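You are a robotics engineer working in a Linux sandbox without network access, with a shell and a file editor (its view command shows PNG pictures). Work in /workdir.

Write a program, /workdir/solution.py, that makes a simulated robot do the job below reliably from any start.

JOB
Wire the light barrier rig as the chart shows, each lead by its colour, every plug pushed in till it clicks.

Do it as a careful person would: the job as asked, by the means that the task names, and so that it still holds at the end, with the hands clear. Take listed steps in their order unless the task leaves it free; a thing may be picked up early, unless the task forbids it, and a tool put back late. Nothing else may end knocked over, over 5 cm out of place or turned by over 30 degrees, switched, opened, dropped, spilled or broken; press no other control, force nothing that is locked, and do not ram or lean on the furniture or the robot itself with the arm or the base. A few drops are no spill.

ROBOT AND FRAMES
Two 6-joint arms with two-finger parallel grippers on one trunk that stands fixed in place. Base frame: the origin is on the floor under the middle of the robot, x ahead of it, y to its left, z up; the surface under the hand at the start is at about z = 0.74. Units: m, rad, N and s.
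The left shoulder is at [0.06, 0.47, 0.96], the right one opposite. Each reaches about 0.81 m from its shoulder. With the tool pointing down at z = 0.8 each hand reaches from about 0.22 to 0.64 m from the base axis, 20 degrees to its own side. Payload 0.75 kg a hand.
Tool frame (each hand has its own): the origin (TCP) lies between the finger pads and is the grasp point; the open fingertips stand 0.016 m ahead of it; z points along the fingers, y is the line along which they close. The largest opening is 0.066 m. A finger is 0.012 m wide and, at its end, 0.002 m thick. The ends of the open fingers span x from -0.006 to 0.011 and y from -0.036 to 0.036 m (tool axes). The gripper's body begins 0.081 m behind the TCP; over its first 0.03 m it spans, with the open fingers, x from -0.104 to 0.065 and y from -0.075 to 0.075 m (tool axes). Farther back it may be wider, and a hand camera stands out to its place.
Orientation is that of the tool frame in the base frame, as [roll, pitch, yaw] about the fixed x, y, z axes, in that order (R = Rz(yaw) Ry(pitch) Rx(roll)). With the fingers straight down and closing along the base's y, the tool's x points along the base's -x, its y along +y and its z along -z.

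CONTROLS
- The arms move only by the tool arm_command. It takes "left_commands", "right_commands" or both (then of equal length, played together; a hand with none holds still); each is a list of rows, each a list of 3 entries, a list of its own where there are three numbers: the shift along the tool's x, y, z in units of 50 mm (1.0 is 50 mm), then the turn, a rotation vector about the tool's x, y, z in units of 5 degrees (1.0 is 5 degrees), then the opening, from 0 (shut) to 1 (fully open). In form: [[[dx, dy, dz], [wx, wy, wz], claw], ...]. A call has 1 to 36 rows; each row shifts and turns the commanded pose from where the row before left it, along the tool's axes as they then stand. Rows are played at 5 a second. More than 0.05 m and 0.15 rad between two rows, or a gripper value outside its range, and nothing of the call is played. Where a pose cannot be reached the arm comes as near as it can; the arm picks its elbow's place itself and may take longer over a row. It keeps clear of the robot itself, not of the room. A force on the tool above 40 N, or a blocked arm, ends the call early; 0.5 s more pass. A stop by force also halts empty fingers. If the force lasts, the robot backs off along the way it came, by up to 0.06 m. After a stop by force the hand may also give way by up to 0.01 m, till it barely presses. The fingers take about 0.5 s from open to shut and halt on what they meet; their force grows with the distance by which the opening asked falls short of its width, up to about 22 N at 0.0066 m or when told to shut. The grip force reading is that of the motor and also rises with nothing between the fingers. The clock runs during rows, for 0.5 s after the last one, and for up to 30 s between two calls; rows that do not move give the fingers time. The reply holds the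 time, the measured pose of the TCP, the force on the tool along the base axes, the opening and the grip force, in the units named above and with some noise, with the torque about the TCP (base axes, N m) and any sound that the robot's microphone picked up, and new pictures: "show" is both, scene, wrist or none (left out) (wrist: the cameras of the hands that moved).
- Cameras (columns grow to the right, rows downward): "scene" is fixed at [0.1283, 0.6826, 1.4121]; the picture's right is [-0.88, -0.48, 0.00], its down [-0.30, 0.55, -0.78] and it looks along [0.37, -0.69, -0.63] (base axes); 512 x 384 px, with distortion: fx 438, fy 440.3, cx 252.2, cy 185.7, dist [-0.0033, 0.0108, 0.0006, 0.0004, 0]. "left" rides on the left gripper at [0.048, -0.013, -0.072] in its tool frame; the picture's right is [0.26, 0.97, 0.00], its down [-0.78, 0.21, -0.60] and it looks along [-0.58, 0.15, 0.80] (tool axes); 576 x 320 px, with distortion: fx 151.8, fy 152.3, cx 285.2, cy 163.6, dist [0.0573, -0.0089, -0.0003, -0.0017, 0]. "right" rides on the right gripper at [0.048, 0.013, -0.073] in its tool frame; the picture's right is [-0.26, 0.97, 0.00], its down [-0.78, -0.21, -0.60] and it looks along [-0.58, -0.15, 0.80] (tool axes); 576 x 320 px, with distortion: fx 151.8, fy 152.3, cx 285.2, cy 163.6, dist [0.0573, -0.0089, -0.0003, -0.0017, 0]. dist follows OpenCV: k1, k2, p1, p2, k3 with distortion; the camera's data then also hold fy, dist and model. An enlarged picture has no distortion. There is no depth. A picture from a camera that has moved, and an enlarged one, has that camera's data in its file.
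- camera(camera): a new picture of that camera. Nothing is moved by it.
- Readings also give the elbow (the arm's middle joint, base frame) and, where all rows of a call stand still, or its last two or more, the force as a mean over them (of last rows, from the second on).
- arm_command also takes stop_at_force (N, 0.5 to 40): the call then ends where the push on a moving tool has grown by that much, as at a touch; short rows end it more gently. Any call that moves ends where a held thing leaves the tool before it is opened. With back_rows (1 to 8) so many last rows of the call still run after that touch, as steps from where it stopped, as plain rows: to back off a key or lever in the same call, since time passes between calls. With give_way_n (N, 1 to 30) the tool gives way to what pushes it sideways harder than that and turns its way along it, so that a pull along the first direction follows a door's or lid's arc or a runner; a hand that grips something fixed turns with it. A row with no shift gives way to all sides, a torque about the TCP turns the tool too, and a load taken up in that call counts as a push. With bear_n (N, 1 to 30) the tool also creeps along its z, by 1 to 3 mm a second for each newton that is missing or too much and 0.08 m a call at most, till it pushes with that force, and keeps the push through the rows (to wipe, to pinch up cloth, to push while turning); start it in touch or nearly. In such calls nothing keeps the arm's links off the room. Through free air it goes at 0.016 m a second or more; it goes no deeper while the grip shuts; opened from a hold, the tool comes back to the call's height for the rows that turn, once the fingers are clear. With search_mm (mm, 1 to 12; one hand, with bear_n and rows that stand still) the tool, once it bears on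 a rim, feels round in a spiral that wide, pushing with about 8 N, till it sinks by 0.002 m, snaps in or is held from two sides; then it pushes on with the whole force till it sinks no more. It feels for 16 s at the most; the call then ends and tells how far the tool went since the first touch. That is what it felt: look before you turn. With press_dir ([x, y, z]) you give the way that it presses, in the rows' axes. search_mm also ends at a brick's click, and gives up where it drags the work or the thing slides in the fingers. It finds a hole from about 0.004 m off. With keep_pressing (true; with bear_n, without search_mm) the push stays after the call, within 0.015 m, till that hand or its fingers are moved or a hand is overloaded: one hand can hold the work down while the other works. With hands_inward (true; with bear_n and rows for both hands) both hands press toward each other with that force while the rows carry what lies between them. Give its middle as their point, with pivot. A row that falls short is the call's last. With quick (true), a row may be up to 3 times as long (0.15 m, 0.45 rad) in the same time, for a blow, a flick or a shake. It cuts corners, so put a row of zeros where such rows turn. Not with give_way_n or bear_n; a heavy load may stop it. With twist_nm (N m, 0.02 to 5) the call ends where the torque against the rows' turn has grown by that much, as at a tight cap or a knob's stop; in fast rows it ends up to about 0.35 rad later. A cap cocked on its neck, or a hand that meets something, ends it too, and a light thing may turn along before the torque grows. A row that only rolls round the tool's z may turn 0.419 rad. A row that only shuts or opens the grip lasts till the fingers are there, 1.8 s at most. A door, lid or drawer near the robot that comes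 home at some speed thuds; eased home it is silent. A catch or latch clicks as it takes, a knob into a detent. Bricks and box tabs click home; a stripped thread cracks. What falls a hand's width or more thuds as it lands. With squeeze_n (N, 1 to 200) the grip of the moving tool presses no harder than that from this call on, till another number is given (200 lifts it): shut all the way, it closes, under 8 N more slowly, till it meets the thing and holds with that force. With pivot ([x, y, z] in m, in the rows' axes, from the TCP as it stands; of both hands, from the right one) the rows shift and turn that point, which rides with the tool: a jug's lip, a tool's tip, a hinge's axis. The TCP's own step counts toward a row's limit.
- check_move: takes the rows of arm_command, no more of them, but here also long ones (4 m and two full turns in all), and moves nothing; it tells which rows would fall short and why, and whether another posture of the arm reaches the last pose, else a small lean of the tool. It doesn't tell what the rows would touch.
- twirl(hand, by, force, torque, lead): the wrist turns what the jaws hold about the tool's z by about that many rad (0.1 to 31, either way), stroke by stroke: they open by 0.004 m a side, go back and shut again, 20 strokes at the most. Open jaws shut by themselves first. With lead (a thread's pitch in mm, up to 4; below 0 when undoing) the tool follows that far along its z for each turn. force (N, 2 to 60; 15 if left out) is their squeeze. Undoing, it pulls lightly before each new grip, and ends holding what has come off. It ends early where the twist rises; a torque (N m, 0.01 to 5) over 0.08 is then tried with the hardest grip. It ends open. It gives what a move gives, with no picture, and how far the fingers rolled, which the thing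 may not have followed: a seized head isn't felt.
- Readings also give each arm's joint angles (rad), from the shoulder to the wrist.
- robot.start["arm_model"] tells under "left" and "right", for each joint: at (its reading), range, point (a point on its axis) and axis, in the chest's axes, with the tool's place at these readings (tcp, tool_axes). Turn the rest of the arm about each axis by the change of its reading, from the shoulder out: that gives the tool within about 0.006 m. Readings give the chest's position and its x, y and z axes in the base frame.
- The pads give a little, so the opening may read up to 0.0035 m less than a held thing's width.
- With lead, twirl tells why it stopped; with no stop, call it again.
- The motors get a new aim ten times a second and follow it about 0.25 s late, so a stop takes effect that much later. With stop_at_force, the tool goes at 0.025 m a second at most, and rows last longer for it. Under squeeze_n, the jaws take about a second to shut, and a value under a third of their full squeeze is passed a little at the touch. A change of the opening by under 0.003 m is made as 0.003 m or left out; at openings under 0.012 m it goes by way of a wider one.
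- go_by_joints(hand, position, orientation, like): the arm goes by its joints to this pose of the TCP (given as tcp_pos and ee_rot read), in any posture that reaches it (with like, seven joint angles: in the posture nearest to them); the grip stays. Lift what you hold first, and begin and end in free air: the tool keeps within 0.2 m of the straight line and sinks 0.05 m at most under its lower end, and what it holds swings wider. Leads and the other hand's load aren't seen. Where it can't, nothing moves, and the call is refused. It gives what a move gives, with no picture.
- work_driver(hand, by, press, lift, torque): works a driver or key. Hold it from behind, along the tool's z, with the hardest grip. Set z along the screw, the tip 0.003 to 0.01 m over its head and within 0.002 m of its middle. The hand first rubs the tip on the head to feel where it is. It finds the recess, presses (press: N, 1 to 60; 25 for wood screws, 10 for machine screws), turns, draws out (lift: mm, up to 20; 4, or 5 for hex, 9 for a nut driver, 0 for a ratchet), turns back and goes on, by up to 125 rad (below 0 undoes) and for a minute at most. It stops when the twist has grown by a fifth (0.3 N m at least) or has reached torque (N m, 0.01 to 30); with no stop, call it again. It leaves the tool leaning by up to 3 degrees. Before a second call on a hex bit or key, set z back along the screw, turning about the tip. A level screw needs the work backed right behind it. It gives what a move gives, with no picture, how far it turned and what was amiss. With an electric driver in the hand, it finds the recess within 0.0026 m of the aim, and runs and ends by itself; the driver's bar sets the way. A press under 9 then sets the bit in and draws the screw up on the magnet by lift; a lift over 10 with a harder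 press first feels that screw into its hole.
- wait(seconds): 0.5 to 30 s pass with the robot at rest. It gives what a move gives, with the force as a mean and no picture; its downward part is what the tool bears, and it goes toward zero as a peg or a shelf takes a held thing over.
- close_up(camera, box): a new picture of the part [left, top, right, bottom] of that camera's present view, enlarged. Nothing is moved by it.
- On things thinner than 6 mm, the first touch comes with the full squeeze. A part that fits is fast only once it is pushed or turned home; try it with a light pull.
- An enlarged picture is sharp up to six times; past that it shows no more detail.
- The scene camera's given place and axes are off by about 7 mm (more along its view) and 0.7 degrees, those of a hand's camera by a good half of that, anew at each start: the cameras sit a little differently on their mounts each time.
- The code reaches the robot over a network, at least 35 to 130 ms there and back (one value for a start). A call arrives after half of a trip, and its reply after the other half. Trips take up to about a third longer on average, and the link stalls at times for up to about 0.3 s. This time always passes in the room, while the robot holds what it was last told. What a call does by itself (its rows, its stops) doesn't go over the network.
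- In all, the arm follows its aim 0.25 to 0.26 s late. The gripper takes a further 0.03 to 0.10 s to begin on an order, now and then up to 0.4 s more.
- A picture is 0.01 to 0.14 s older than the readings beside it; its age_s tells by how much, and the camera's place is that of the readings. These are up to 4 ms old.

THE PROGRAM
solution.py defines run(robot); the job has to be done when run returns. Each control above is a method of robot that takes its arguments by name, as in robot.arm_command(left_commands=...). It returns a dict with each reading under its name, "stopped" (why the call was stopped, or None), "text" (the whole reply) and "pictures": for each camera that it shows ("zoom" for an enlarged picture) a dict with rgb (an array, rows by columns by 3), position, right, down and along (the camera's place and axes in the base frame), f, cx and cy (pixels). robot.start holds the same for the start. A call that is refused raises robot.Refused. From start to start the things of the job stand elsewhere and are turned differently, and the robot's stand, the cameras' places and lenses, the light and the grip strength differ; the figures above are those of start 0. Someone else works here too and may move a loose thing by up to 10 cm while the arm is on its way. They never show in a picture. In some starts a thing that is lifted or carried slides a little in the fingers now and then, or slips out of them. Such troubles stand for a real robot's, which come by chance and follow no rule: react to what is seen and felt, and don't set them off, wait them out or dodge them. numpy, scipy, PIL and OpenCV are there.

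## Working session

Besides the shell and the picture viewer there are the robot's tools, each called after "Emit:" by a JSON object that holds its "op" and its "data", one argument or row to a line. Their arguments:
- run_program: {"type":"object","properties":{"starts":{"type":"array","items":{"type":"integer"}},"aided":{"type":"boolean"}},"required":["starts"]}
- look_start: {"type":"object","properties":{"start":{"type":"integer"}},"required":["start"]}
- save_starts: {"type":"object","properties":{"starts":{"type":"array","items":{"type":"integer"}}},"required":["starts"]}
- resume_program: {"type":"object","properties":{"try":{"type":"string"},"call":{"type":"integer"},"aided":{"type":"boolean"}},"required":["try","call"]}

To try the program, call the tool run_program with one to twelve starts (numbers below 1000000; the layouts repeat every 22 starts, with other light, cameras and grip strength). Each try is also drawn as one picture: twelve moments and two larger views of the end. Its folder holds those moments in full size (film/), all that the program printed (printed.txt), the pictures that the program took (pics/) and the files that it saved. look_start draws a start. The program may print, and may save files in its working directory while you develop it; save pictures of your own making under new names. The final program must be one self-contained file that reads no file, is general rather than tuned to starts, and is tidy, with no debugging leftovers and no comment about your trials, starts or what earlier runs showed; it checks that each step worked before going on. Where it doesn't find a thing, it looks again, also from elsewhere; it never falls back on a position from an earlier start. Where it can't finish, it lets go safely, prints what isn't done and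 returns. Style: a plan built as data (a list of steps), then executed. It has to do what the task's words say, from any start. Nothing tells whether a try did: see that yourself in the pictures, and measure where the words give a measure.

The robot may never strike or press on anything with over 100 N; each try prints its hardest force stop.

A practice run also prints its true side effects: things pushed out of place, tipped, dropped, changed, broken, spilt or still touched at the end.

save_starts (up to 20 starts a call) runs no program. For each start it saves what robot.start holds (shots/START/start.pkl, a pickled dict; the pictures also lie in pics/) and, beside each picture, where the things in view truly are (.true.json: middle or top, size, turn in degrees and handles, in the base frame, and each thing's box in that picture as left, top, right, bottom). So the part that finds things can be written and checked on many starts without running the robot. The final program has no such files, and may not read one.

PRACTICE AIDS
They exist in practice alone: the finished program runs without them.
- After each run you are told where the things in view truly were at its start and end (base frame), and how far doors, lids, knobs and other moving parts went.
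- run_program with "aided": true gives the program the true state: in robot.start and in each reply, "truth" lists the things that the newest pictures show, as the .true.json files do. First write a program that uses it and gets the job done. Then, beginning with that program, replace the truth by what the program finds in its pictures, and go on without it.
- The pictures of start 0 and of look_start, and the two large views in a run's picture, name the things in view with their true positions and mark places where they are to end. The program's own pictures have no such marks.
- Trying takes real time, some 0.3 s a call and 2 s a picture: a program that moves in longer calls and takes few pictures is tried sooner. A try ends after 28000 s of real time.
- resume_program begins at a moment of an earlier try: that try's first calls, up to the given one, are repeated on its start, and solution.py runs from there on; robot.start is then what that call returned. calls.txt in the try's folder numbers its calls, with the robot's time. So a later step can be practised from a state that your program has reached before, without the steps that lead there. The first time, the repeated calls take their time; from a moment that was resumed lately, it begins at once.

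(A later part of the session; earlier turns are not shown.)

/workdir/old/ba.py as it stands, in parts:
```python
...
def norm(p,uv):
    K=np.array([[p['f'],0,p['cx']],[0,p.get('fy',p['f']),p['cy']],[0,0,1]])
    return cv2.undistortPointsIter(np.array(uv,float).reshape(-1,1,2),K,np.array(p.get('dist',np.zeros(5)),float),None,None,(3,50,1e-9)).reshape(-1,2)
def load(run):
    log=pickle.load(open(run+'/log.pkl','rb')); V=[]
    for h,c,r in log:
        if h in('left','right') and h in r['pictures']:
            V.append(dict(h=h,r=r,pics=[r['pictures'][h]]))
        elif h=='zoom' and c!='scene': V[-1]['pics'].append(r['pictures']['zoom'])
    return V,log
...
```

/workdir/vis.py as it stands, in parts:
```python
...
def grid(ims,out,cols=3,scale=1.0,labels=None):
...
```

```bash
cd /workdir; cat mk.py; cat pics.py; ls runs/047_start223/pics | head -8; cat runs/047_start223/pics/005_zoom.json; cat src/c_see.py
```

```text
from hd import *
import hd
class J(Job):
    def __init__(s,m):
        s.rig=Rig.__new__(Rig);s.rig.pose=m['rig'];s.seated=m['seated'];s.wiring=tuple('yellow orange orange yellow purple black black purple'.split())
def getmap(n,s,m):
    V=[fitview(n,s,v) for v in m['views']]
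    return J(m),(Map(V,frame([0.39,m['rig'][1,3],LYING_HEIGHT]),.56,1.2,2*MM) if m['pose'] is None else Map(V,m['pose'],.14,.14,MM)),V
def mapat(n,s,call): 
    m=next(m for m in loadrun(n,s)[2] if m['call']==call);return (m,*getmap(n,s,m))
def starts(n): return sorted(int(d.split('start')[1]) for d in glob.glob(f'/workdir/runs/{int(n):03d}_*'))
from hd import *
import os
if os.path.exists('v/a.png'):os.remove('v/a.png')
ims=[];lab=[];cols=int(sys.argv[1]);scale=float(sys.argv[2])
for a in sys.argv[3:]:
    run,rng=a.split(':');n,s=run.split('_');F=zoomfiles(n,s)
    for r in rng.split(','):
        if r[0]=='m':
            ims.append(cv2.imread(rundir(n,s)+'/map%03d.jpg'%int(r[1:]))[...,::-1]);lab.append(f'{s}:{r}');continue
        lo,hi=(r.split('-')*2)[:2]
        for k in range(int(lo),int(hi)+1):
            if k in F: ims.append(cv2.imread(F[k])[...,::-1]);lab.append(f'{s}:{k}')
vis.grid(ims,'v/a.png',cols,scale,lab);print(len(ims),ims[0].shape)
000_left.json
000_left.png
000_right.json
000_right.png
000_scene.json
000_scene.png
006_zoom.json
006_zoom.png

# ------------------------------------------------------------------------- colours and edges

def ramp(value, none, full):
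    return np.clip((value - none) / (full - none), 0, 1).astype(np.float32)


def classify(rgb, ground):
    """For each pixel, from 0 to 1, how much it looks like each material; ground is the backdrop's brightness."""
    logs = np.log(rgb + 8)
    red, blue, light = logs[..., 0] - logs[..., 1], logs[..., 2] - logs[..., 1], rgb.max(-1) / ground
    grey = ramp(abs(red), 0.2, 0.1) * ramp(abs(blue), 0.35, 0.2)
    black = ramp(light, 0.75, 0.55) * ramp(abs(red), 0.22, 0.12) * ramp(abs(blue), 0.4, 0.25)
    return {"yellow": ramp(blue, -0.3, -0.6) * ramp(red, -0.15, 0.0) * ramp(red, 0.42, 0.3),
            "orange": ramp(red, 0.3, 0.42) * ramp(blue, -0.1, -0.3),
            "purple": ramp(blue, 0.15, 0.4) * ramp(red, 0.02, 0.2),
            "black": black,
            "bright": grey * ramp(light, 0.6, 0.85),
            "mat": ramp(red, -0.1, -0.17) * ramp(abs(blue + 0.12), 0.3, 0.2) * ramp(rgb[..., 1], 40, 55) * (1 - black)}


def mosaic(views, grid):
    """The views joined on a plane grid, which cells they show, and from where each cell was seen."""
    image, eyes = np.zeros((2, *grid.shape), np.float32)
    nearest = np.full(grid.shape[:2], np.inf)
    for view in views:
        distance = np.where(view.shows_freely(grid), norm(grid - view.origin, axis=-1), np.inf)
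        better = distance < nearest
        image[better], eyes[better], nearest[better] = view.flatten(grid)[better], view.origin, distance[better]
    return image, np.isfinite(nearest), eyes


def balance_colours(arm):
    """Set the camera's gains so that the mat, which fills most of its view, has its proper colour."""
    pixels = np.vstack([view.rgb[::4, ::4].reshape(-1, 3) for view in arm.look_wide()])
    hues = np.diff(np.log(pixels + 8), axis=1)
    mat = pixels[norm(hues - np.median(hues, axis=0), axis=1) < 0.1]
    if len(mat) < 0.3 * len(pixels):
        raise Setback(f"the {arm.side} camera does not show the mat")
    arm.colour_gain = arm.colour_gain * MAT_COLOUR / np.median(mat, axis=0)


def edge_normals(view, points, tangents):
    pixels = view.project(points)
    along = unit(view.project(points + 0.1 * MM * tangents) - pixels)
    return pixels, along, along[:, ::-1] * [-1, 1]


def snap_outline(view, image, outline, state, spread, reaches):
    """Adjust the state till outline(state), points with their tangents, lies on the image's edges.

    spread is how far the state is expected to be from zero, and reaches are the distances over
    which edges are sought, round by round. Also gives the share of points that found their edge.
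    """
    image = cv2.GaussianBlur(image, (0, 0), 0.9)
    for reach in reaches:
        points, tangents = outline(state)
        pixels, along, normals = edge_normals(view, points, tangents)
        span = max(2.5, reach / view.pixel_size(points.mean(0)))
        offsets = np.arange(-span - 1, span + 1.01, 0.25)
        across = pixels[:, None] + offsets[:, None] * normals[:, None]
        profiles = np.mean([view.sample(across + slide * along[:, None], image) for slide in (-2, 0, 2)], axis=0)
        slopes = norm(np.atleast_3d(profiles[:, 8:] - profiles[:, :-8]), axis=2)
        offsets = offsets[4:-4]
        peaks = (slopes * np.exp(-(offsets / span) ** 2)).argmax(1)
        strength = slopes[np.arange(len(peaks)), peaks]
        crest = np.maximum(slopes - 0.7 * strength[:, None], 1e-6) * (abs(offsets - offsets[peaks, None]) < 3)
        edges = pixels + np.average(np.broadcast_to(offsets, crest.shape), 1, crest)[:, None] * normals
        weights = ramp(strength, 3, 15) * view.shows(points)

        def misses(trial):
            return ((view.project(outline(trial)[0]) - edges) * normals).sum(1)

        state = least_squares(lambda trial: np.r_[np.arcsinh(misses(trial) / (0.1 * span)) * weights, trial / spread],
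                              state, x_scale=spread, max_nfev=15).x
    return state, np.mean((abs(misses(state)) < 1.5) & (weights > 0.3))


def finger_outline(opening):
    """Points and tangents, in the tool frame, on the fingertips' edges as the camera sees them."""
    corners = np.array([[14.7, 15.8, -15], [8.7, 1.6, 16], [8.7, 0, 16], [-1.2, 0, 16], [-12.6, 3.2, -15]]) * MM
    points, tangents = [], []
    for side, (first, last) in itertools.product((1, -1), ((0, 1), (2, 3), (3, 4))):
        start, end = (corners[[first, last]] + [0, opening / 2, 0]) * [1, side, 1]
        points += list(np.linspace(start, end, 12)[1:-1])
        tangents += [side * unit(end - start)] * 10
    return np.array(points), np.array(tangents)


def camera_shift(views):
    """How far the camera sits from its given place, from pictures of the open fingers before changing backdrops."""
    view = views[0]
    backdrop = np.max([cv2.GaussianBlur(each.rgb.max(-1), (0, 0), 0.7) for each in views], axis=0)
    backdrop = np.clip(backdrop, 40, 150)
    points, tangents = finger_outline(FULL_OPENING)

    def outline(shift):
        return placed(view.tool, points + view.arm.mount_twist[:3] - shift), tangents @ view.tool[:3, :3].T

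    trials = lattice(*[np.arange(-16, 16.1, 1.25) * MM] * 3)
    pixels, normals = view.project(outline(trials[:, None])[0]), edge_normals(view, *outline(0))[2]
    contrast = view.sample(pixels + 3 * normals, backdrop) - view.sample(pixels - 3 * normals, backdrop)
    shift, support = snap_outline(view, backdrop, outline, trials[contrast.sum(1).argmax()],
                                  np.full(3, 10 * MM), (1.5 * MM, 0.7 * MM))
    DEBUG.append(support)  #dev
    return shift if support > 0.5 else None
cat: runs/047_start223/pics/005_zoom.json: No such file or directory
```

View /workdir/runs/047_start223/film.png

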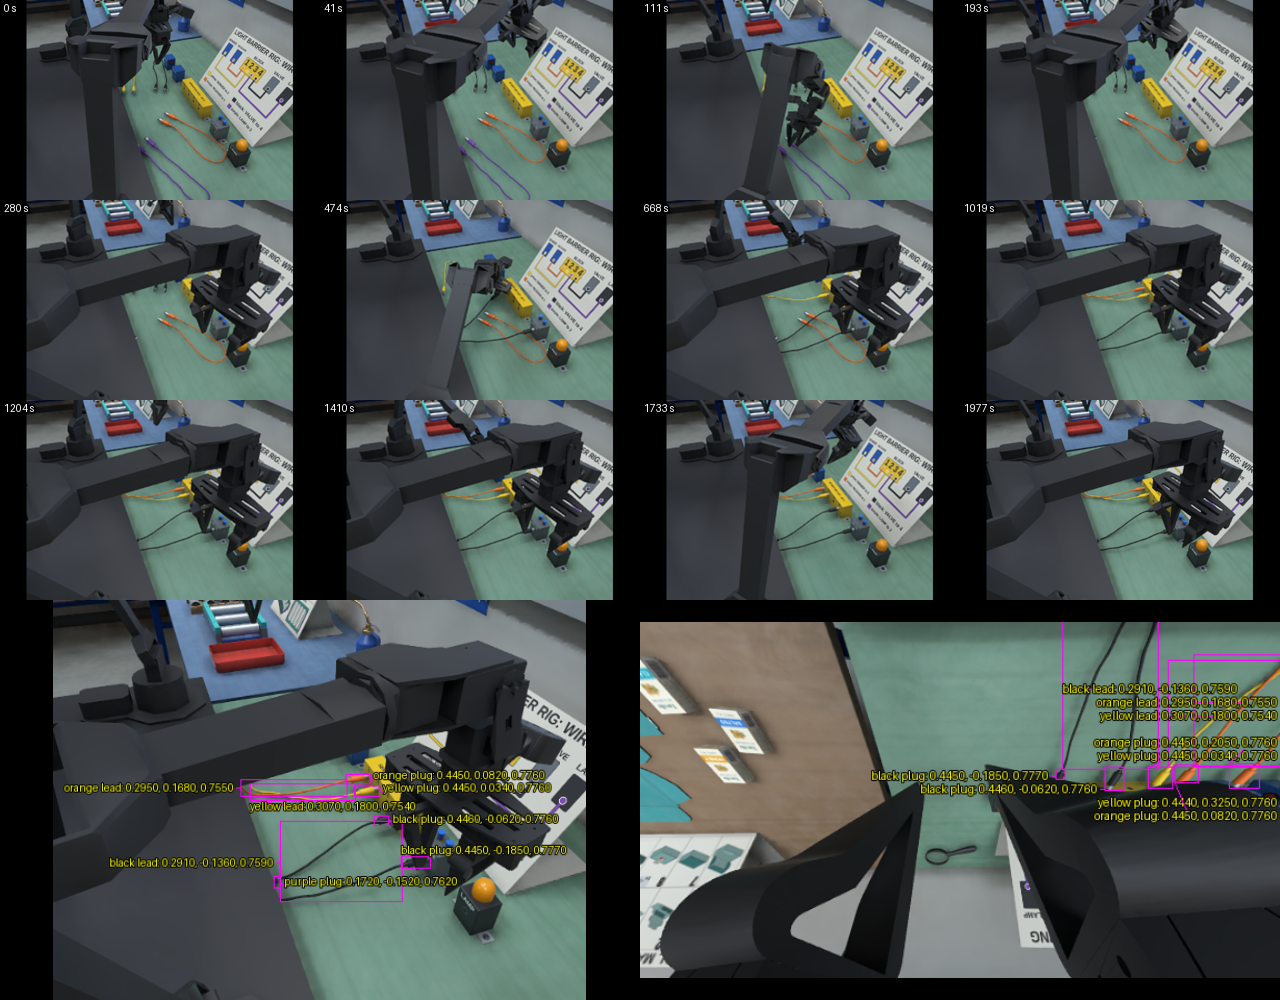

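```bash
cd /workdir; cat runs/047_start223/pics/006_zoom.json; echo; cat vis.py; sed -n 100,260p runs/047_start223/calls.txt | awk '{printf "%s:%s:%s ", $1,$2,substr($4,1,1)}'; ls runs/047_start223/pics | sed -n 150,260p | grep png | tr '\n' ' '
```

```text
{"position": [0.2481, 0.4218, 1.1244], "right": [0.0036, 0.9998, -0.0166], "down": [0.7917, 0.0073, 0.6109], "along": [0.6109, -0.0153, -0.7916], "f": 376.3, "cx": 280.5, "cy": 191.3, "age_s": 0.043}
import numpy as np, cv2
def grid(ims,out,cols=3,scale=1.0,labels=None):
    ims=[cv2.resize(np.ascontiguousarray(i if i.ndim==3 else np.dstack([i]*3)).astype(np.uint8),None,fx=scale,fy=scale,interpolation=cv2.INTER_AREA if scale<=1 else cv2.INTER_CUBIC) for i in ims]
    w=max(i.shape[1] for i in ims);h=max(i.shape[0] for i in ims)
    M=np.zeros((h*((len(ims)+cols-1)//cols),w*cols,3),np.uint8)
    for k,i in enumerate(ims):
        cv2.putText(i,str(labels[k] if labels else k),(2,12),0,0.45,(255,0,255),1)
        M[h*(k//cols):h*(k//cols)+i.shape[0],w*(k%cols):w*(k%cols)+i.shape[1]]=i
    cv2.imwrite(out,M[...,::-1])
100:112.3:c 101:113.2:a 102:113.9:a 103:114.7:a 104:115.4:a 105:116.5:a 106:124.5:a 107:126.9:a 108:127.6:a 109:128.3:a 110:129.1:a 111:130.2:a 112:131.6:a 113:135.3:a 114:135.4:c 115:135.4:c 116:136.6:a 117:136.6:c 118:136.7:c 119:137.9:a 120:138.0:c 121:138.0:c 122:143.4:a 123:146.2:a 124:146.2:c 125:146.2:c 126:147.4:a 127:147.4:c 128:147.5:c 129:148.7:a 130:148.7:c 131:148.7:c 132:163.4:a 133:163.5:c 134:163.5:c 135:164.7:a 136:164.7:c 137:164.8:c 138:165.9:a 139:166.0:c 140:166.0:c 141:171.3:a 142:174.1:a 143:174.1:c 144:174.2:c 145:175.3:a 146:175.4:c 147:175.4:c 148:176.6:a 149:176.6:c 150:176.7:c 151:192.6:a 152:192.7:c 153:192.7:c 154:193.9:a 155:193.9:c 156:194.0:c 157:195.1:a 158:195.2:c 159:195.2:c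 160:200.7:a 161:203.4:a 162:203.5:c 163:203.5:c 164:204.7:a 165:204.7:c 166:204.8:c 167:205.9:a 168:206.0:c 169:206.0:c 170:222.7:a 171:222.8:c 172:222.8:c 173:223.9:a 174:224.0:c 175:224.1:c 176:225.2:a 177:225.2:c 178:225.3:c 179:230.8:a 180:233.6:a 181:233.6:c 182:233.7:c 183:234.8:a 184:234.9:c 185:234.9:c 186:236.1:a 187:236.1:c 188:236.2:c 189:252.4:a 190:252.5:c 191:252.5:c 192:253.8:a 193:253.8:c 194:253.9:c 195:255.0:a 196:255.1:c 197:255.1:c 198:260.6:a 199:263.5:a 200:263.5:c 201:263.6:c 202:264.9:a 203:265.0:c 204:265.0:c 205:266.2:a 206:266.2:c 207:266.3:c 208:280.2:a 209:280.2:c 210:280.3:c 211:281.4:a 212:281.5:c 213:281.5:c 214:282.7:a 215:282.7:c 216:282.8:c 217:288.3:a 218:291.0:a 219:291.2:c 220:291.3:c 221:292.4:a 222:292.5:c 223:292.5:c 224:293.8:a 225:293.8:c 226:293.9:c 227:308.3:a 228:308.3:c 229:308.4:c 230:309.5:a 231:309.6:c 232:309.6:c 233:310.8:a 234:310.8:c 235:310.8:c 236:315.8:a 237:318.6:a 238:318.6:c 239:318.6:c 240:319.8:a 241:319.8:c 242:319.9:c 243:321.0:a 244:321.1:c 245:321.1:c 246:335.0:a 247:335.0:c 248:335.1:c 249:336.2:a 250:336.4:c 251:336.5:c 252:337.6:a 253:337.7:c 254:337.7:c 255:343.1:a 256:345.8:a 257:345.9:c 258:345.9:c 259:347.1:a 260:347.1:c 1019_zoom.png 1020_zoom.png 1022_zoom.png 1023_zoom.png 1026_zoom.png 1028_zoom.png 102_zoom.png 1030_zoom.png 1032_zoom.png 1035_zoom.png 1037_zoom.png 1039_zoom.png 103_zoom.png 1041_zoom.png 1043_zoom.png 1044_zoom.png 1046_zoom.png 1047_zoom.png 1049_zoom.png 1050_zoom.png 1053_zoom.png 1054_zoom.png 1056_zoom.png 1057_zoom.png 1059_zoom.png 105_zoom.png 1060_zoom.png 1063_zoom.png 1064_zoom.png 1066_zoom.png 1067_zoom.png 1069_zoom.png 106_zoom.png 1070_zoom.png 1073_zoom.png 1074_zoom.png 1076_zoom.png 1077_zoom.png 1079_zoom.png 1080_zoom.png 1082_zoom.png 1083_zoom.png 1085_zoom.png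 1086_zoom.png 1088_zoom.png 1089_zoom.png 108_zoom.png 1092_zoom.png 1093_zoom.png 1095_zoom.png 1096_zoom.png 1098_zoom.png 1099_zoom.png 109_zoom.png 1101_zoom.png 1102_zoom.png 
```

```bash
cd /workdir; cat > fm.py <<'EOF'
# maps from a run's pics alone:  fm.py cols scale RUN_s:first-last(call) ...
import sys,glob,json,re,numpy as np,cv2,vis,os
def files(n,s):
    d=f'/workdir/runs/{int(n):03d}_start{s}'
    calls=[int(l.split()[0]) for l in open(d+'/calls.txt') if 'close_up' in l]
    F=sorted(glob.glob(d+'/pics/*_zoom.png'),key=lambda f:int(os.path.basename(f).split('_')[0]))
    return dict(zip(calls,F))
def surveys(F):
    out=[];ks=sorted(F)
    for k in ks:
        if all(k+i in F for i in (0,1,3,4,6,7)) and k-1 not in F and k+2 not in F and k+5 not in F and (not out or k>out[-1]+7):
            j=json.load(open(F[k][:-3]+'json'))
            if j['position'][2]>1.08: out.append(k)
    return out
def mp(F,k,cell=.002):
    x=np.arange(.11,.67,cell);y=np.arange(.6,-.6,-cell)
    G=np.stack(np.broadcast_arrays(x[None,:],y[:,None],.7475),-1)
    im=np.zeros(G.shape,np.uint8);near=np.full(G.shape[:2],9.)
    for i in (0,1,3,4,6,7):
        j=json.load(open(F[k+i][:-3]+'json'));I=cv2.imread(F[k+i])[...,::-1]
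        L=(G-j['position'])@np.array([j['right'],j['down'],j['along']]).T
        p=(L[...,:2]/np.maximum(L[...,2:],1e-3)*j['f']+[j['cx'],j['cy']]).astype(np.float32)
        ok=(p>0).all(-1)&(p[...,0]<I.shape[1]-1)&(p[...,1]<I.shape[0]-1)
        d=np.where(ok,np.linalg.norm(L,axis=-1),9)
        b=d<near;im[b]=cv2.remap(I,p,None,1)[b];near[b]=d[b]
    return im
if __name__=='__main__':
    cols=int(sys.argv[1]);scale=float(sys.argv[2]);ims=[];lab=[]
    for a in sys.argv[3:]:
        run,r=a.split(':');n,s=run.split('_');F=files(n,s);lo,hi=map(int,r.split('-'))
        S=surveys(F);print(S[:60])
        for k in S:
            if lo<=k<=hi: ims.append(mp(F,k));lab.append(f'{s}:{k}')
    vis.grid(ims,'v/a.png',cols,scale,lab)
EOF
python fm.py 6 0.9 047_223:0-125
```

```text
[80, 89, 114, 124, 133, 143, 152, 162, 171, 181, 190, 200, 209, 219, 228, 238, 247, 257, 266, 291, 330, 368, 393, 434, 445, 467, 507, 532, 572, 595, 650, 660, 669, 679, 688, 698, 707, 717, 726, 736, 745, 755, 764, 774, 783, 793, 822, 832, 841, 851, 860, 870, 879, 889, 898, 908, 917, 927, 936, 946]
```

View /workdir/v/a.png

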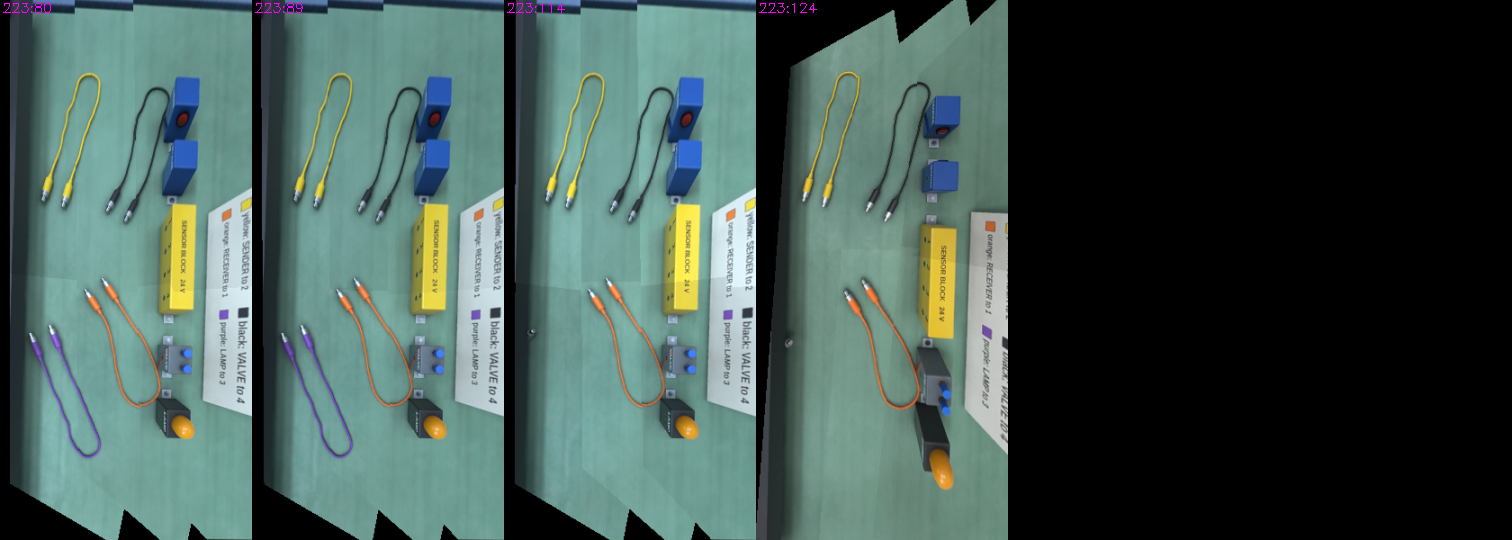

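```bash
cd /workdir; python fm.py 7 0.8 047_230:85-330
```

```text
[83, 92, 115, 125, 134, 144, 153, 163, 172, 182, 191, 201, 210, 220, 229, 239, 248, 258, 267, 291, 300, 324, 364, 404, 414, 423, 433, 442, 452, 461, 471, 480, 490, 499, 523, 563, 602, 612, 621, 631, 640, 650, 659, 669, 678, 688, 697, 707, 716, 726, 735, 745, 754, 778, 822, 847, 905, 915, 924, 934]
```

View /workdir/v/a.png

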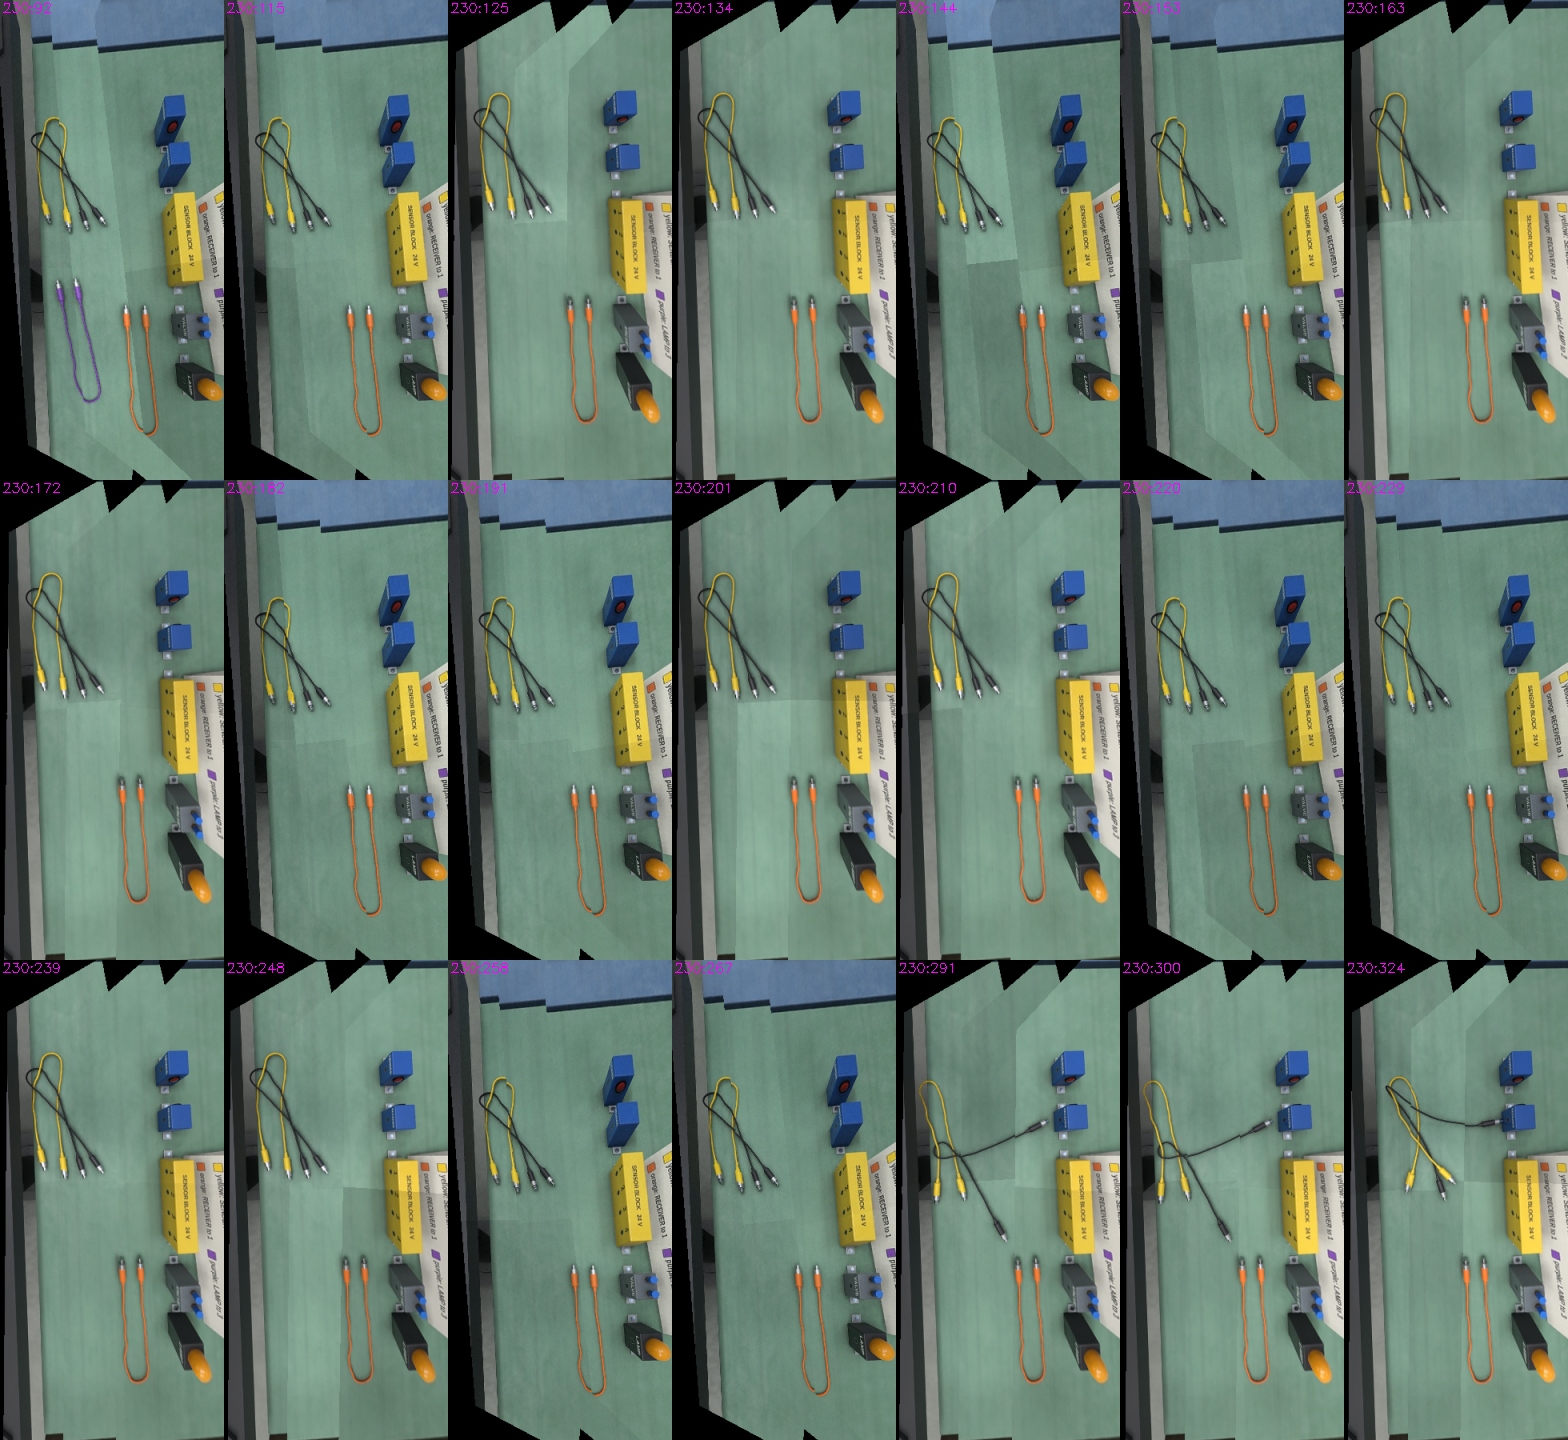

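```bash
cd /workdir; python fm.py 10 0.5 047_228:85-480
```

```text
[79, 88, 112, 151, 173, 196, 237, 261, 300, 339, 349, 358, 368, 377, 387, 396, 406, 415, 425, 434, 444, 453, 463, 472, 482, 491, 516, 557, 614, 668, 678, 687, 697, 706, 716, 725, 735, 744, 754, 763, 773, 782, 792, 801, 811, 837, 847, 856, 866, 875, 885, 894, 904, 913, 923, 932, 942, 951, 961, 970]
```

View /workdir/v/a.png

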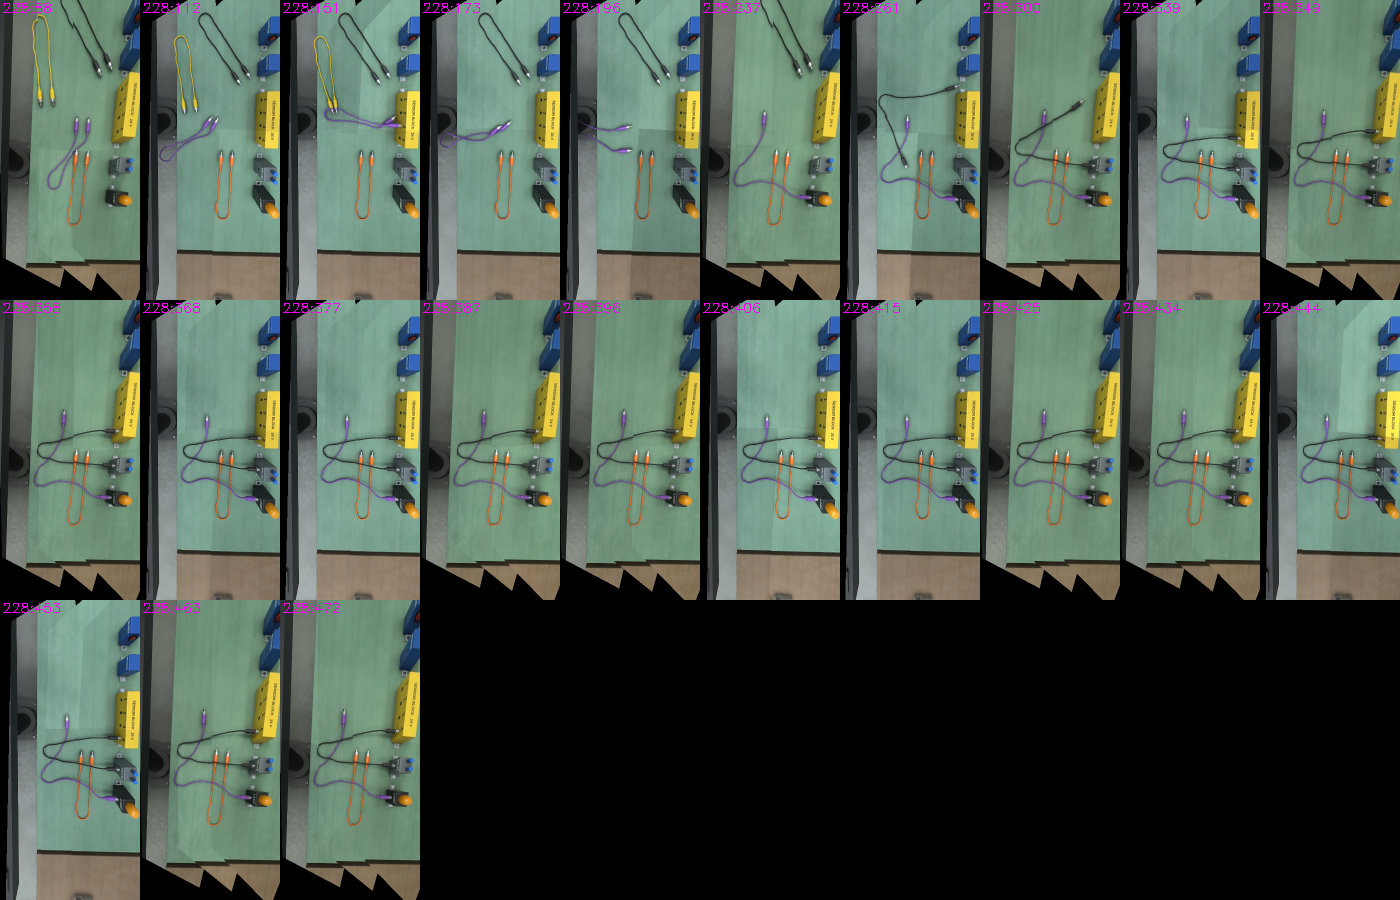

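```bash
cd /workdir; cat hd.py | head -40; cat brief.py; python brief.py 40 | cut -c1-260 | head -40
```

```text
import pickle,glob,sys,time,copy
from vis import *
import vis
np.set_printoptions(suppress=True,linewidth=200,precision=3)
for _f in sorted(glob.glob('/workdir/src/*.py')): exec(compile(open(_f).read(),_f,'exec'))
class Fake:
    def __init__(s,start): s.start=start
def load010(s):
    log=pickle.load(open(f'/workdir/runs/010_start{s}/log.pkl','rb'));rb=Fake(log[0][2]);arms={h:Arm(rb,h) for h in('left','right')};V={}
    for i,(h,c,r) in enumerate(log[1:],1):
        if h=='zoom': V[i]=View(r['pictures']['zoom'],arms[c])
        else:
            arms[h].reply=r
            if r['pictures']: V[i]=View(r['pictures'][h],arms[h])
    return arms,V,log
S010=[23,25,26,28,29,30,35,19,20,21,31,32]
def rundir(n,s): return f'/workdir/runs/{int(n):03d}_start{s}'
def loadrun(n,s): return pickle.load(open(rundir(n,s)+'/log.pkl','rb'))
def fitview(n,s,F):
    v=View.__new__(View);vars(v).update(F['view'])
    v.rgb=(cv2.imread(rundir(n,s)+'/pics/%03d_zoom.png'%v.call)[...,::-1]*F['gain']).astype(np.float32);return v
def dots(v,P,im=None,c=(255,0,0)):
    im=np.clip(v.rgb,0,255).astype(np.uint8).copy() if im is None else im
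    for p in v.project(P): cv2.circle(im,tuple(int(x) for x in np.round(p*16)),16,c,-1,cv2.LINE_AA,4)
    return im
import functools
loadrun=functools.lru_cache(4)(loadrun)
@functools.lru_cache(64)
def zoomfiles(n,s):
    F=sorted(glob.glob(rundir(n,s)+'/pics/*_zoom.png'),key=lambda f:int(f.split('/')[-1].split('_')[0]))
    return dict(zip([i for i,l in enumerate(loadrun(n,s)[0]) if l[0]=='close_up'],F))
def fitview(n,s,F):
    v=View.__new__(View);vars(v).update(F['view'])
    v.rgb=(cv2.imread(zoomfiles(n,s)[v.call])[...,::-1]*F['gain']).astype(np.float32);return v
import sys,re,glob
def brief(f,only=None):
    o='';on=only is None
    for l in open(f):
        w=l.split()
        if not w: continue
        if w[0]=='SOCKET':
            on=only is None or w[1] in only
            if on:o+='\n%s%s %s:'%(w[1],w[2][0],w[3][0])
            continue
        if not on and w[0]!='END': continue
        if w[0]=='survey': o+=' m%s'%w[-2][1:]+''.join('(%d,%d,%d)'%tuple(map(float,x.split(','))) for x in re.findall(r'\[(-?[\d.]+, -?[\d.]+, -?\d+)\]',l) if only)
        elif w[0]=='grip': v=[float(x) for x in re.findall(r'\[(.*?)\]',l)[0].split()];g=' %s%d'%(w[1][0].upper(),v[0])+('/%d/%d/%d'%tuple(v[1:]) if v[1:]!=[20,0,0] else '')+(' c'+w[-1] if float(w[-1])>.04 else '')
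        elif w[0]=='down': o+=g
        elif w[0]=='lay': v=re.findall(r'-?[\d.]+',l);o+=' lay(%d,%d,%d)'%tuple(map(float,v[:3]))+(' mat'+v[3] if float(v[3])<.97 else '')
        elif w[0]=='HOIST': o+=' H'+w[2].strip('].')
        elif w[0]=='SETBACK': o+=' !'+('' if 'stopped' in l else '_'.join(x for x in w[1:-2] if x not in('the','plug','is','it','was','can','at'))[:22])+w[-2]+']'
        elif w[0]=='!!': o+=' <'+('40N' if 'limit' in l else 'LOST' if 'left the tool' in l else 'BLOCKED' if 'blocked' in l else ' '.join(x for x in w[2:] if x!='None')[:70])+'>'
        elif w[0][0].isupper() and w[0] not in('CAL','CHART','F','Could') or 'Error' in l: o+=' '+l.strip()
    if not only: o=re.sub(r'\n(\d\w) \w:( m\d+)+ [LR][23]\d(/20/-?8/0)? <snap>',r' \1+',o)
    return o
if __name__=='__main__':
  for a in sys.argv[2:] or ['*']:
    s,*only=a.split(':')
    for f in sorted(glob.glob(f'runs/{int(sys.argv[1]):03d}_start{s}/out.txt')): print('==',f.split('/')[1],brief(f,only[0] if only else None))
== 040_start110  m90 SIDES [1, -1, 1, -1]
4p r: m99 R37 DRAW52 <snap>
7p r: m139 R40/20/8/0 c0.12 DRAW55 <snap>
6b r: m180 L31 lay(380,-90,-50) m204 R31 <snap>
5b r: m244 L31/20/-8/0 lay(395,30,25) m268 R31 <snap> 3y+
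0y l: m346 L40 c0.16 <snap>
1o l: m385 R31 lay(395,75,50) m409 L31 <snap>
2o l: m449 TUG 70 0.00 R0/0/0/0 PULL [440 -75] [282  40] 0.05 DRAW114+ m472 L40 <snap> SEATED 8 END [521 t=619] real 1004 cpu 86
== 040_start111  m89 SIDES [1, -1, 1, -1] 4p+ 7p+
6b r: m176 L31 lay(380,-75,-25) m200 R31 DRAW46 <snap>
5b r: m240 TUG 70 0.00 R0/0/0/0 PULL [376 -56] [282 -78] 0.06 DRAW75 m262 R31 <snap> 3y+ 0y+
1o l: m382 TUG 58 0.00 R0/0/26/0 PULL [ 230 -273] [249  94] 0.21 m404 L34 DRAW89+ <snap>
2o l: m446 TUG 70 0.00 R0/0/0/0 PULL [ 326 -111] [340  37] 0.05 DRAW114+ m469 L34 DRAW49 <snap> SEATED 8 END [521 t=614] real 984 cpu 85
== 040_start112  m91 SIDES [1, -1, 1, -1] 4p+ 7p+ 6b+ 5b+ 3y+
0y l: m297 !lead_not_where_seen[299]
0y l: m308 TUG 70 0.00 L0/0/0/0 PULL [417  60] [362 158] 0.02 DRAW75 m330 L31 <snap>
1o l: m368 TUG 70 0.00 R0/0/0/0 PULL [ 295 -155] [262  60] 0.11 DRAW40+ m391 R31 lay(410,30,0) m414 L31 <snap>
2o l: m454 R25/20/17/0 lay(395,15,-25) mat0.95 m478 TUG 28 0.00 L0/0/0/0 PULL [386 140] [418 257] 0.05 DRAW60 m501 L19/20/26/0 c0.22 DRAW67+ lay(425,75,-50) <40N> ![511]
2o l: m526 L34/20/17/0 c0.10 lay(395,-60,-50) m551 R25 lay(410,-90,-50) m575 R46 c0.10 DRAW88+ lay(410,120,50) m599 TUG 70 0.00 !lead_not_where_seen[602]
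2o l: m611 NOROOM TUG 41 0.23 L0/0/0/0 PULL [334  37] [629 204 975] [441 437] 0.26 DRAW75 m636 L31 <snap> EMPTY 3 HANGS 7 JAM
3y l: m710 NOROOM TUG 70 0.00 !lead_not_where_seen[715]
3y l: m724 L78/-15/17/0 c0.09 DRAW114+ <BLOCKED> ![733] lay(395,90,-50) 3y+ HANGS 7 JAM SEATED 8 END [823 t=911] real 1430 cpu 111
== 040_start113  m87 SIDES [1, -1, 1, -1]
4p r: m96 R78/0/35/0 c0.07 lay(335,-135,0) m120 R31 DRAW18 <snap>
7p r: m159 R16 lay(335,45,50) m182 R31 <snap>
6b r: m222 L31 lay(335,-135,-50) m247 R31 <snap>
5b r: m287 R43/20/8/0 lay(335,-120,0) m310 R31 <snap>
3y l: m348 L16/0/-35/0 c0.06 lay(365,90,-25) m373 L31 <snap>
0y l: m413 L78/0/0/0 lay(380,90,0) m436 L31 <snap>
1o l: m475 R72/0/0/0 DRAW74+ lay(335,60,50) m500 L31 DRAW40+ <snap>
2o l: m542 m552 TUG 70 0.00 R0/0/-8/0 PULL [263 -25] [ 264 -140] 0.14 DRAW0 m574 R31/42/17/0 lay(365,30,0) m597 TUG 17 0.00 R0/-15/0/0 c0.16 PULL [246 -14] [ 342 -140] 0.05 m620 TUG 70 0.00 R0/-15/0/0 PULL [259 -52] [245  94] 0.06 DRAW0 m642 R16/0/-8/0 lay(350
2o l: m665 L40 <snap> HANGS 1 JAM SEATED 8 END [734 t=845] real 1302 cpu 121
== 040_start114  m90 SIDES [1, -1, 1, -1] 4p+
7p r: m139 R31 DRAW18 <snap>
6b r: m179 L31 lay(365,-90,-25) m203 R31 DRAW27 <snap>
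5b r: m245 R28 MISS <snap>
3y r: m298 R78/0/-17/0 c0.05 lay(380,-60,-25) m321 R31 <snap>
0y l: m362 R31 DRAW46 lay(425,30,0) m386 L16/0/0/0 lay(380,120,0) m410 L28 <snap>
1o l: m449 R28/0/0/0 lay(365,45,50) m473 L28 MISS <snap>
2o r: m526 TUG 70 0.00 R0/0/0/0 PULL [394  -4] [302 -41] 0.03 DRAW75 m549 R31 <snap> SEATED 8 END [597 t=714] real 1052 cpu 94
```

```bash
cd /workdir; cat build.py src/0_dev.py devtail.py; grep -v '^    ' runs/046_start151/out.txt | sed -n 14,45p | cut -c1-200
```

```text
import glob,sys,re
def text(final=False,extra=None):
    s=''
    for f in sorted(glob.glob('/workdir/src/[a-z]*.py')):
        t=open(f).read();s+=('\n' if s else '')+t
    if final: return ''.join(l for l in s.splitlines(True) if not l.rstrip().endswith('#dev'))
    return s+'\nDEBUG=[]\n'+(open(extra).read() if extra else '')+open('/workdir/devtail.py').read()
if __name__=='__main__':
    a=sys.argv[1:];s=text(a==['final'],a[0] if a and a[0]!='final' else None);compile(s,'solution.py','exec');open('/workdir/solution.py','w').write(s);print(len(s.splitlines()),'lines')
DEBUG=[]


# ---- development harness
import sys, pickle, time, traceback
np.set_printoptions(suppress=True, linewidth=220, precision=1)
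LOG = []; FITS = []
class Recorder:
    def __init__(s, robot):
        s.robot = robot; s.start = robot.start; s.Refused = robot.Refused; LOG.append(('start', {}, robot.start))
    def __getattr__(s, name):
        def call(**kw):
            r = getattr(s.robot, name)(**kw)
            q = dict(r); q['pictures'] = {k: {a: b for a, b in p.items() if a != 'rgb'} for k, p in (r.get('pictures') or {}).items()}
            LOG.append((name, kw, q))
            if r.get('stopped') or r.get('heard') or 'out of reach' in r['text']:
                print('   !!', len(LOG) - 1, r.get('stopped'), r.get('heard'), 'OUT OF REACH' if 'out of reach' in r['text'] else '')
            return r
        return call
def now():
    return '[%d t=%.0f]' % (len(LOG) - 1, next(r['clock'] for _, _, r in LOG[::-1] if 'clock' in r))
def truth_of(colour, pose):
    c = placed(pose, [-.0325, 0, 0])
    T = [np.array(t['centre']) for t in LOG[-1][2].get('truth') or [] if t['name'] == colour + ' plug']
    return min(((t - c) @ pose[:3, :3] * 1e3 for t in T), key=norm, default=None)
MAPS = []
def note_map(job, views, colour, pose=None):
    T = {(t['name'], tuple(t['centre'])) for v in views for t in LOG[v.call][2].get('truth') or [] if 'plug' in t['name']}
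    MAPS.append(dict(views=[dict(view={n: x for n, x in vars(v).items() if n not in ('rgb', 'arm')}, gain=v.arm.colour_gain) for v in views],
                     colour=colour, pose=pose, rig=job.rig.pose, seated=set(job.seated), truth=T, call=len(LOG) - 1))
def _wrap(f):
    def g(view, *a, **k):
        DEBUG.clear(); r = f(view, *a, **k)
        d = {n: v for n, v in vars(view).items() if n not in ('rgb', 'arm')}
        FITS.append(dict(f=f.__name__, view=d, gain=view.arm.colour_gain, side=view.arm.side, a=a, k=k, r=r))
        return r
    return g
_zoom = Arm.zoom
def zoom(s, box):
    v = _zoom(s, box); v.call = len(LOG) - 1; return v
Arm.zoom = zoom
fit_plug = _wrap(fit_plug); fit_ring = _wrap(fit_ring)
_run = run
def run(robot):
    if 'REPLAY' not in globals(): sys.stdout = open('out.txt', 'w', buffering=1)
    t = time.time()
    try: _run(Recorder(robot))
    except Exception: traceback.print_exc(file=sys.stdout)
    finally:
        print('END', now(), 'real %.0f cpu %.0f' % (time.time() - t, time.process_time()))
        if 'REPLAY' not in globals(): pickle.dump((LOG, FITS, MAPS), open('log.pkl', 'wb'))
 survey right yellow [137.4 135.3 -57. ] [[263.0, 150.0, -90], [217.0, 150.0, -90]] [92 t=80]
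SIDES [1, -1, 1, -1]
SOCKET 4 purple right 20.0 0.0 [92 t=80]
 survey right purple [145.6 139.6 -47. ] [[236.0, -106.0, 98], [190.0, -110.0, 98]] [101 t=96]
  grip right cost 2.62 [ 84.   0. -35. 180.] clutter 0.03
  SETBACK the lead is not where it was seen [103 t=112]
SOCKET 4 purple right 20.0 0.0 [103 t=112]
 survey right purple [144.4 138.7 -45.3] [[238.0, -106.0, 98], [192.0, -112.0, 98]] [112 t=123]
  grip right cost 3.12 [ 72.   0. -35. 180.] clutter 0.06
  look [  1.5   0.3  -2.2 -13.5  -1.8 -22.4] truth None [114 t=137]
NOROOM
TUG 69 0.00
  grip right cost 2.82 [ 0. 20. 17.  0.] clutter 0.00
  look [   0.9    0.4    0.     0.     0.  -174.5] truth None [117 t=148]
  grip right cost 4.03 [ 0. 20. 26.  0.] clutter 0.00
  look [0. 0. 0. 0. 0. 0.] truth None [119 t=149]
  grip right cost 3.72 [ 0. 20. 26.  0.] clutter 0.00
  look [0. 0. 0. 0. 0. 0.] truth None [121 t=150]
   down 12 [-4.3 -4.5 10.4]   down 4 [-1.3 -2.5  2.8]   down 0 [-1.1 -2.   1.5]
EASE
  opening 0.0 16.3
PULL [ 214 -350] [ 408 -442] 0.21
DRAW75
 survey right purple [144.5 138.5 -45.4] [[238.0, -108.0, 98], [193.0, -114.0, 90]] [140 t=172]
TUG 69 0.00
  grip right cost 2.12 [0. 0. 8. 0.] clutter 0.00
  look [2.  0.1 0.  0.  0.  0. ] truth None [142 t=186]
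  grip right cost 0.97 [0. 0. 8. 0.] clutter 0.00
  look [0. 0. 0. 0. 0. 0.] truth None [144 t=186]
   down 12 [-1.1 -2.5 11.8]   down 4 [-0.3 -1.2  3.2]   down 0 [ 0.5 -0.4  1.2]
EASE
  opening 3.4 22.6
```

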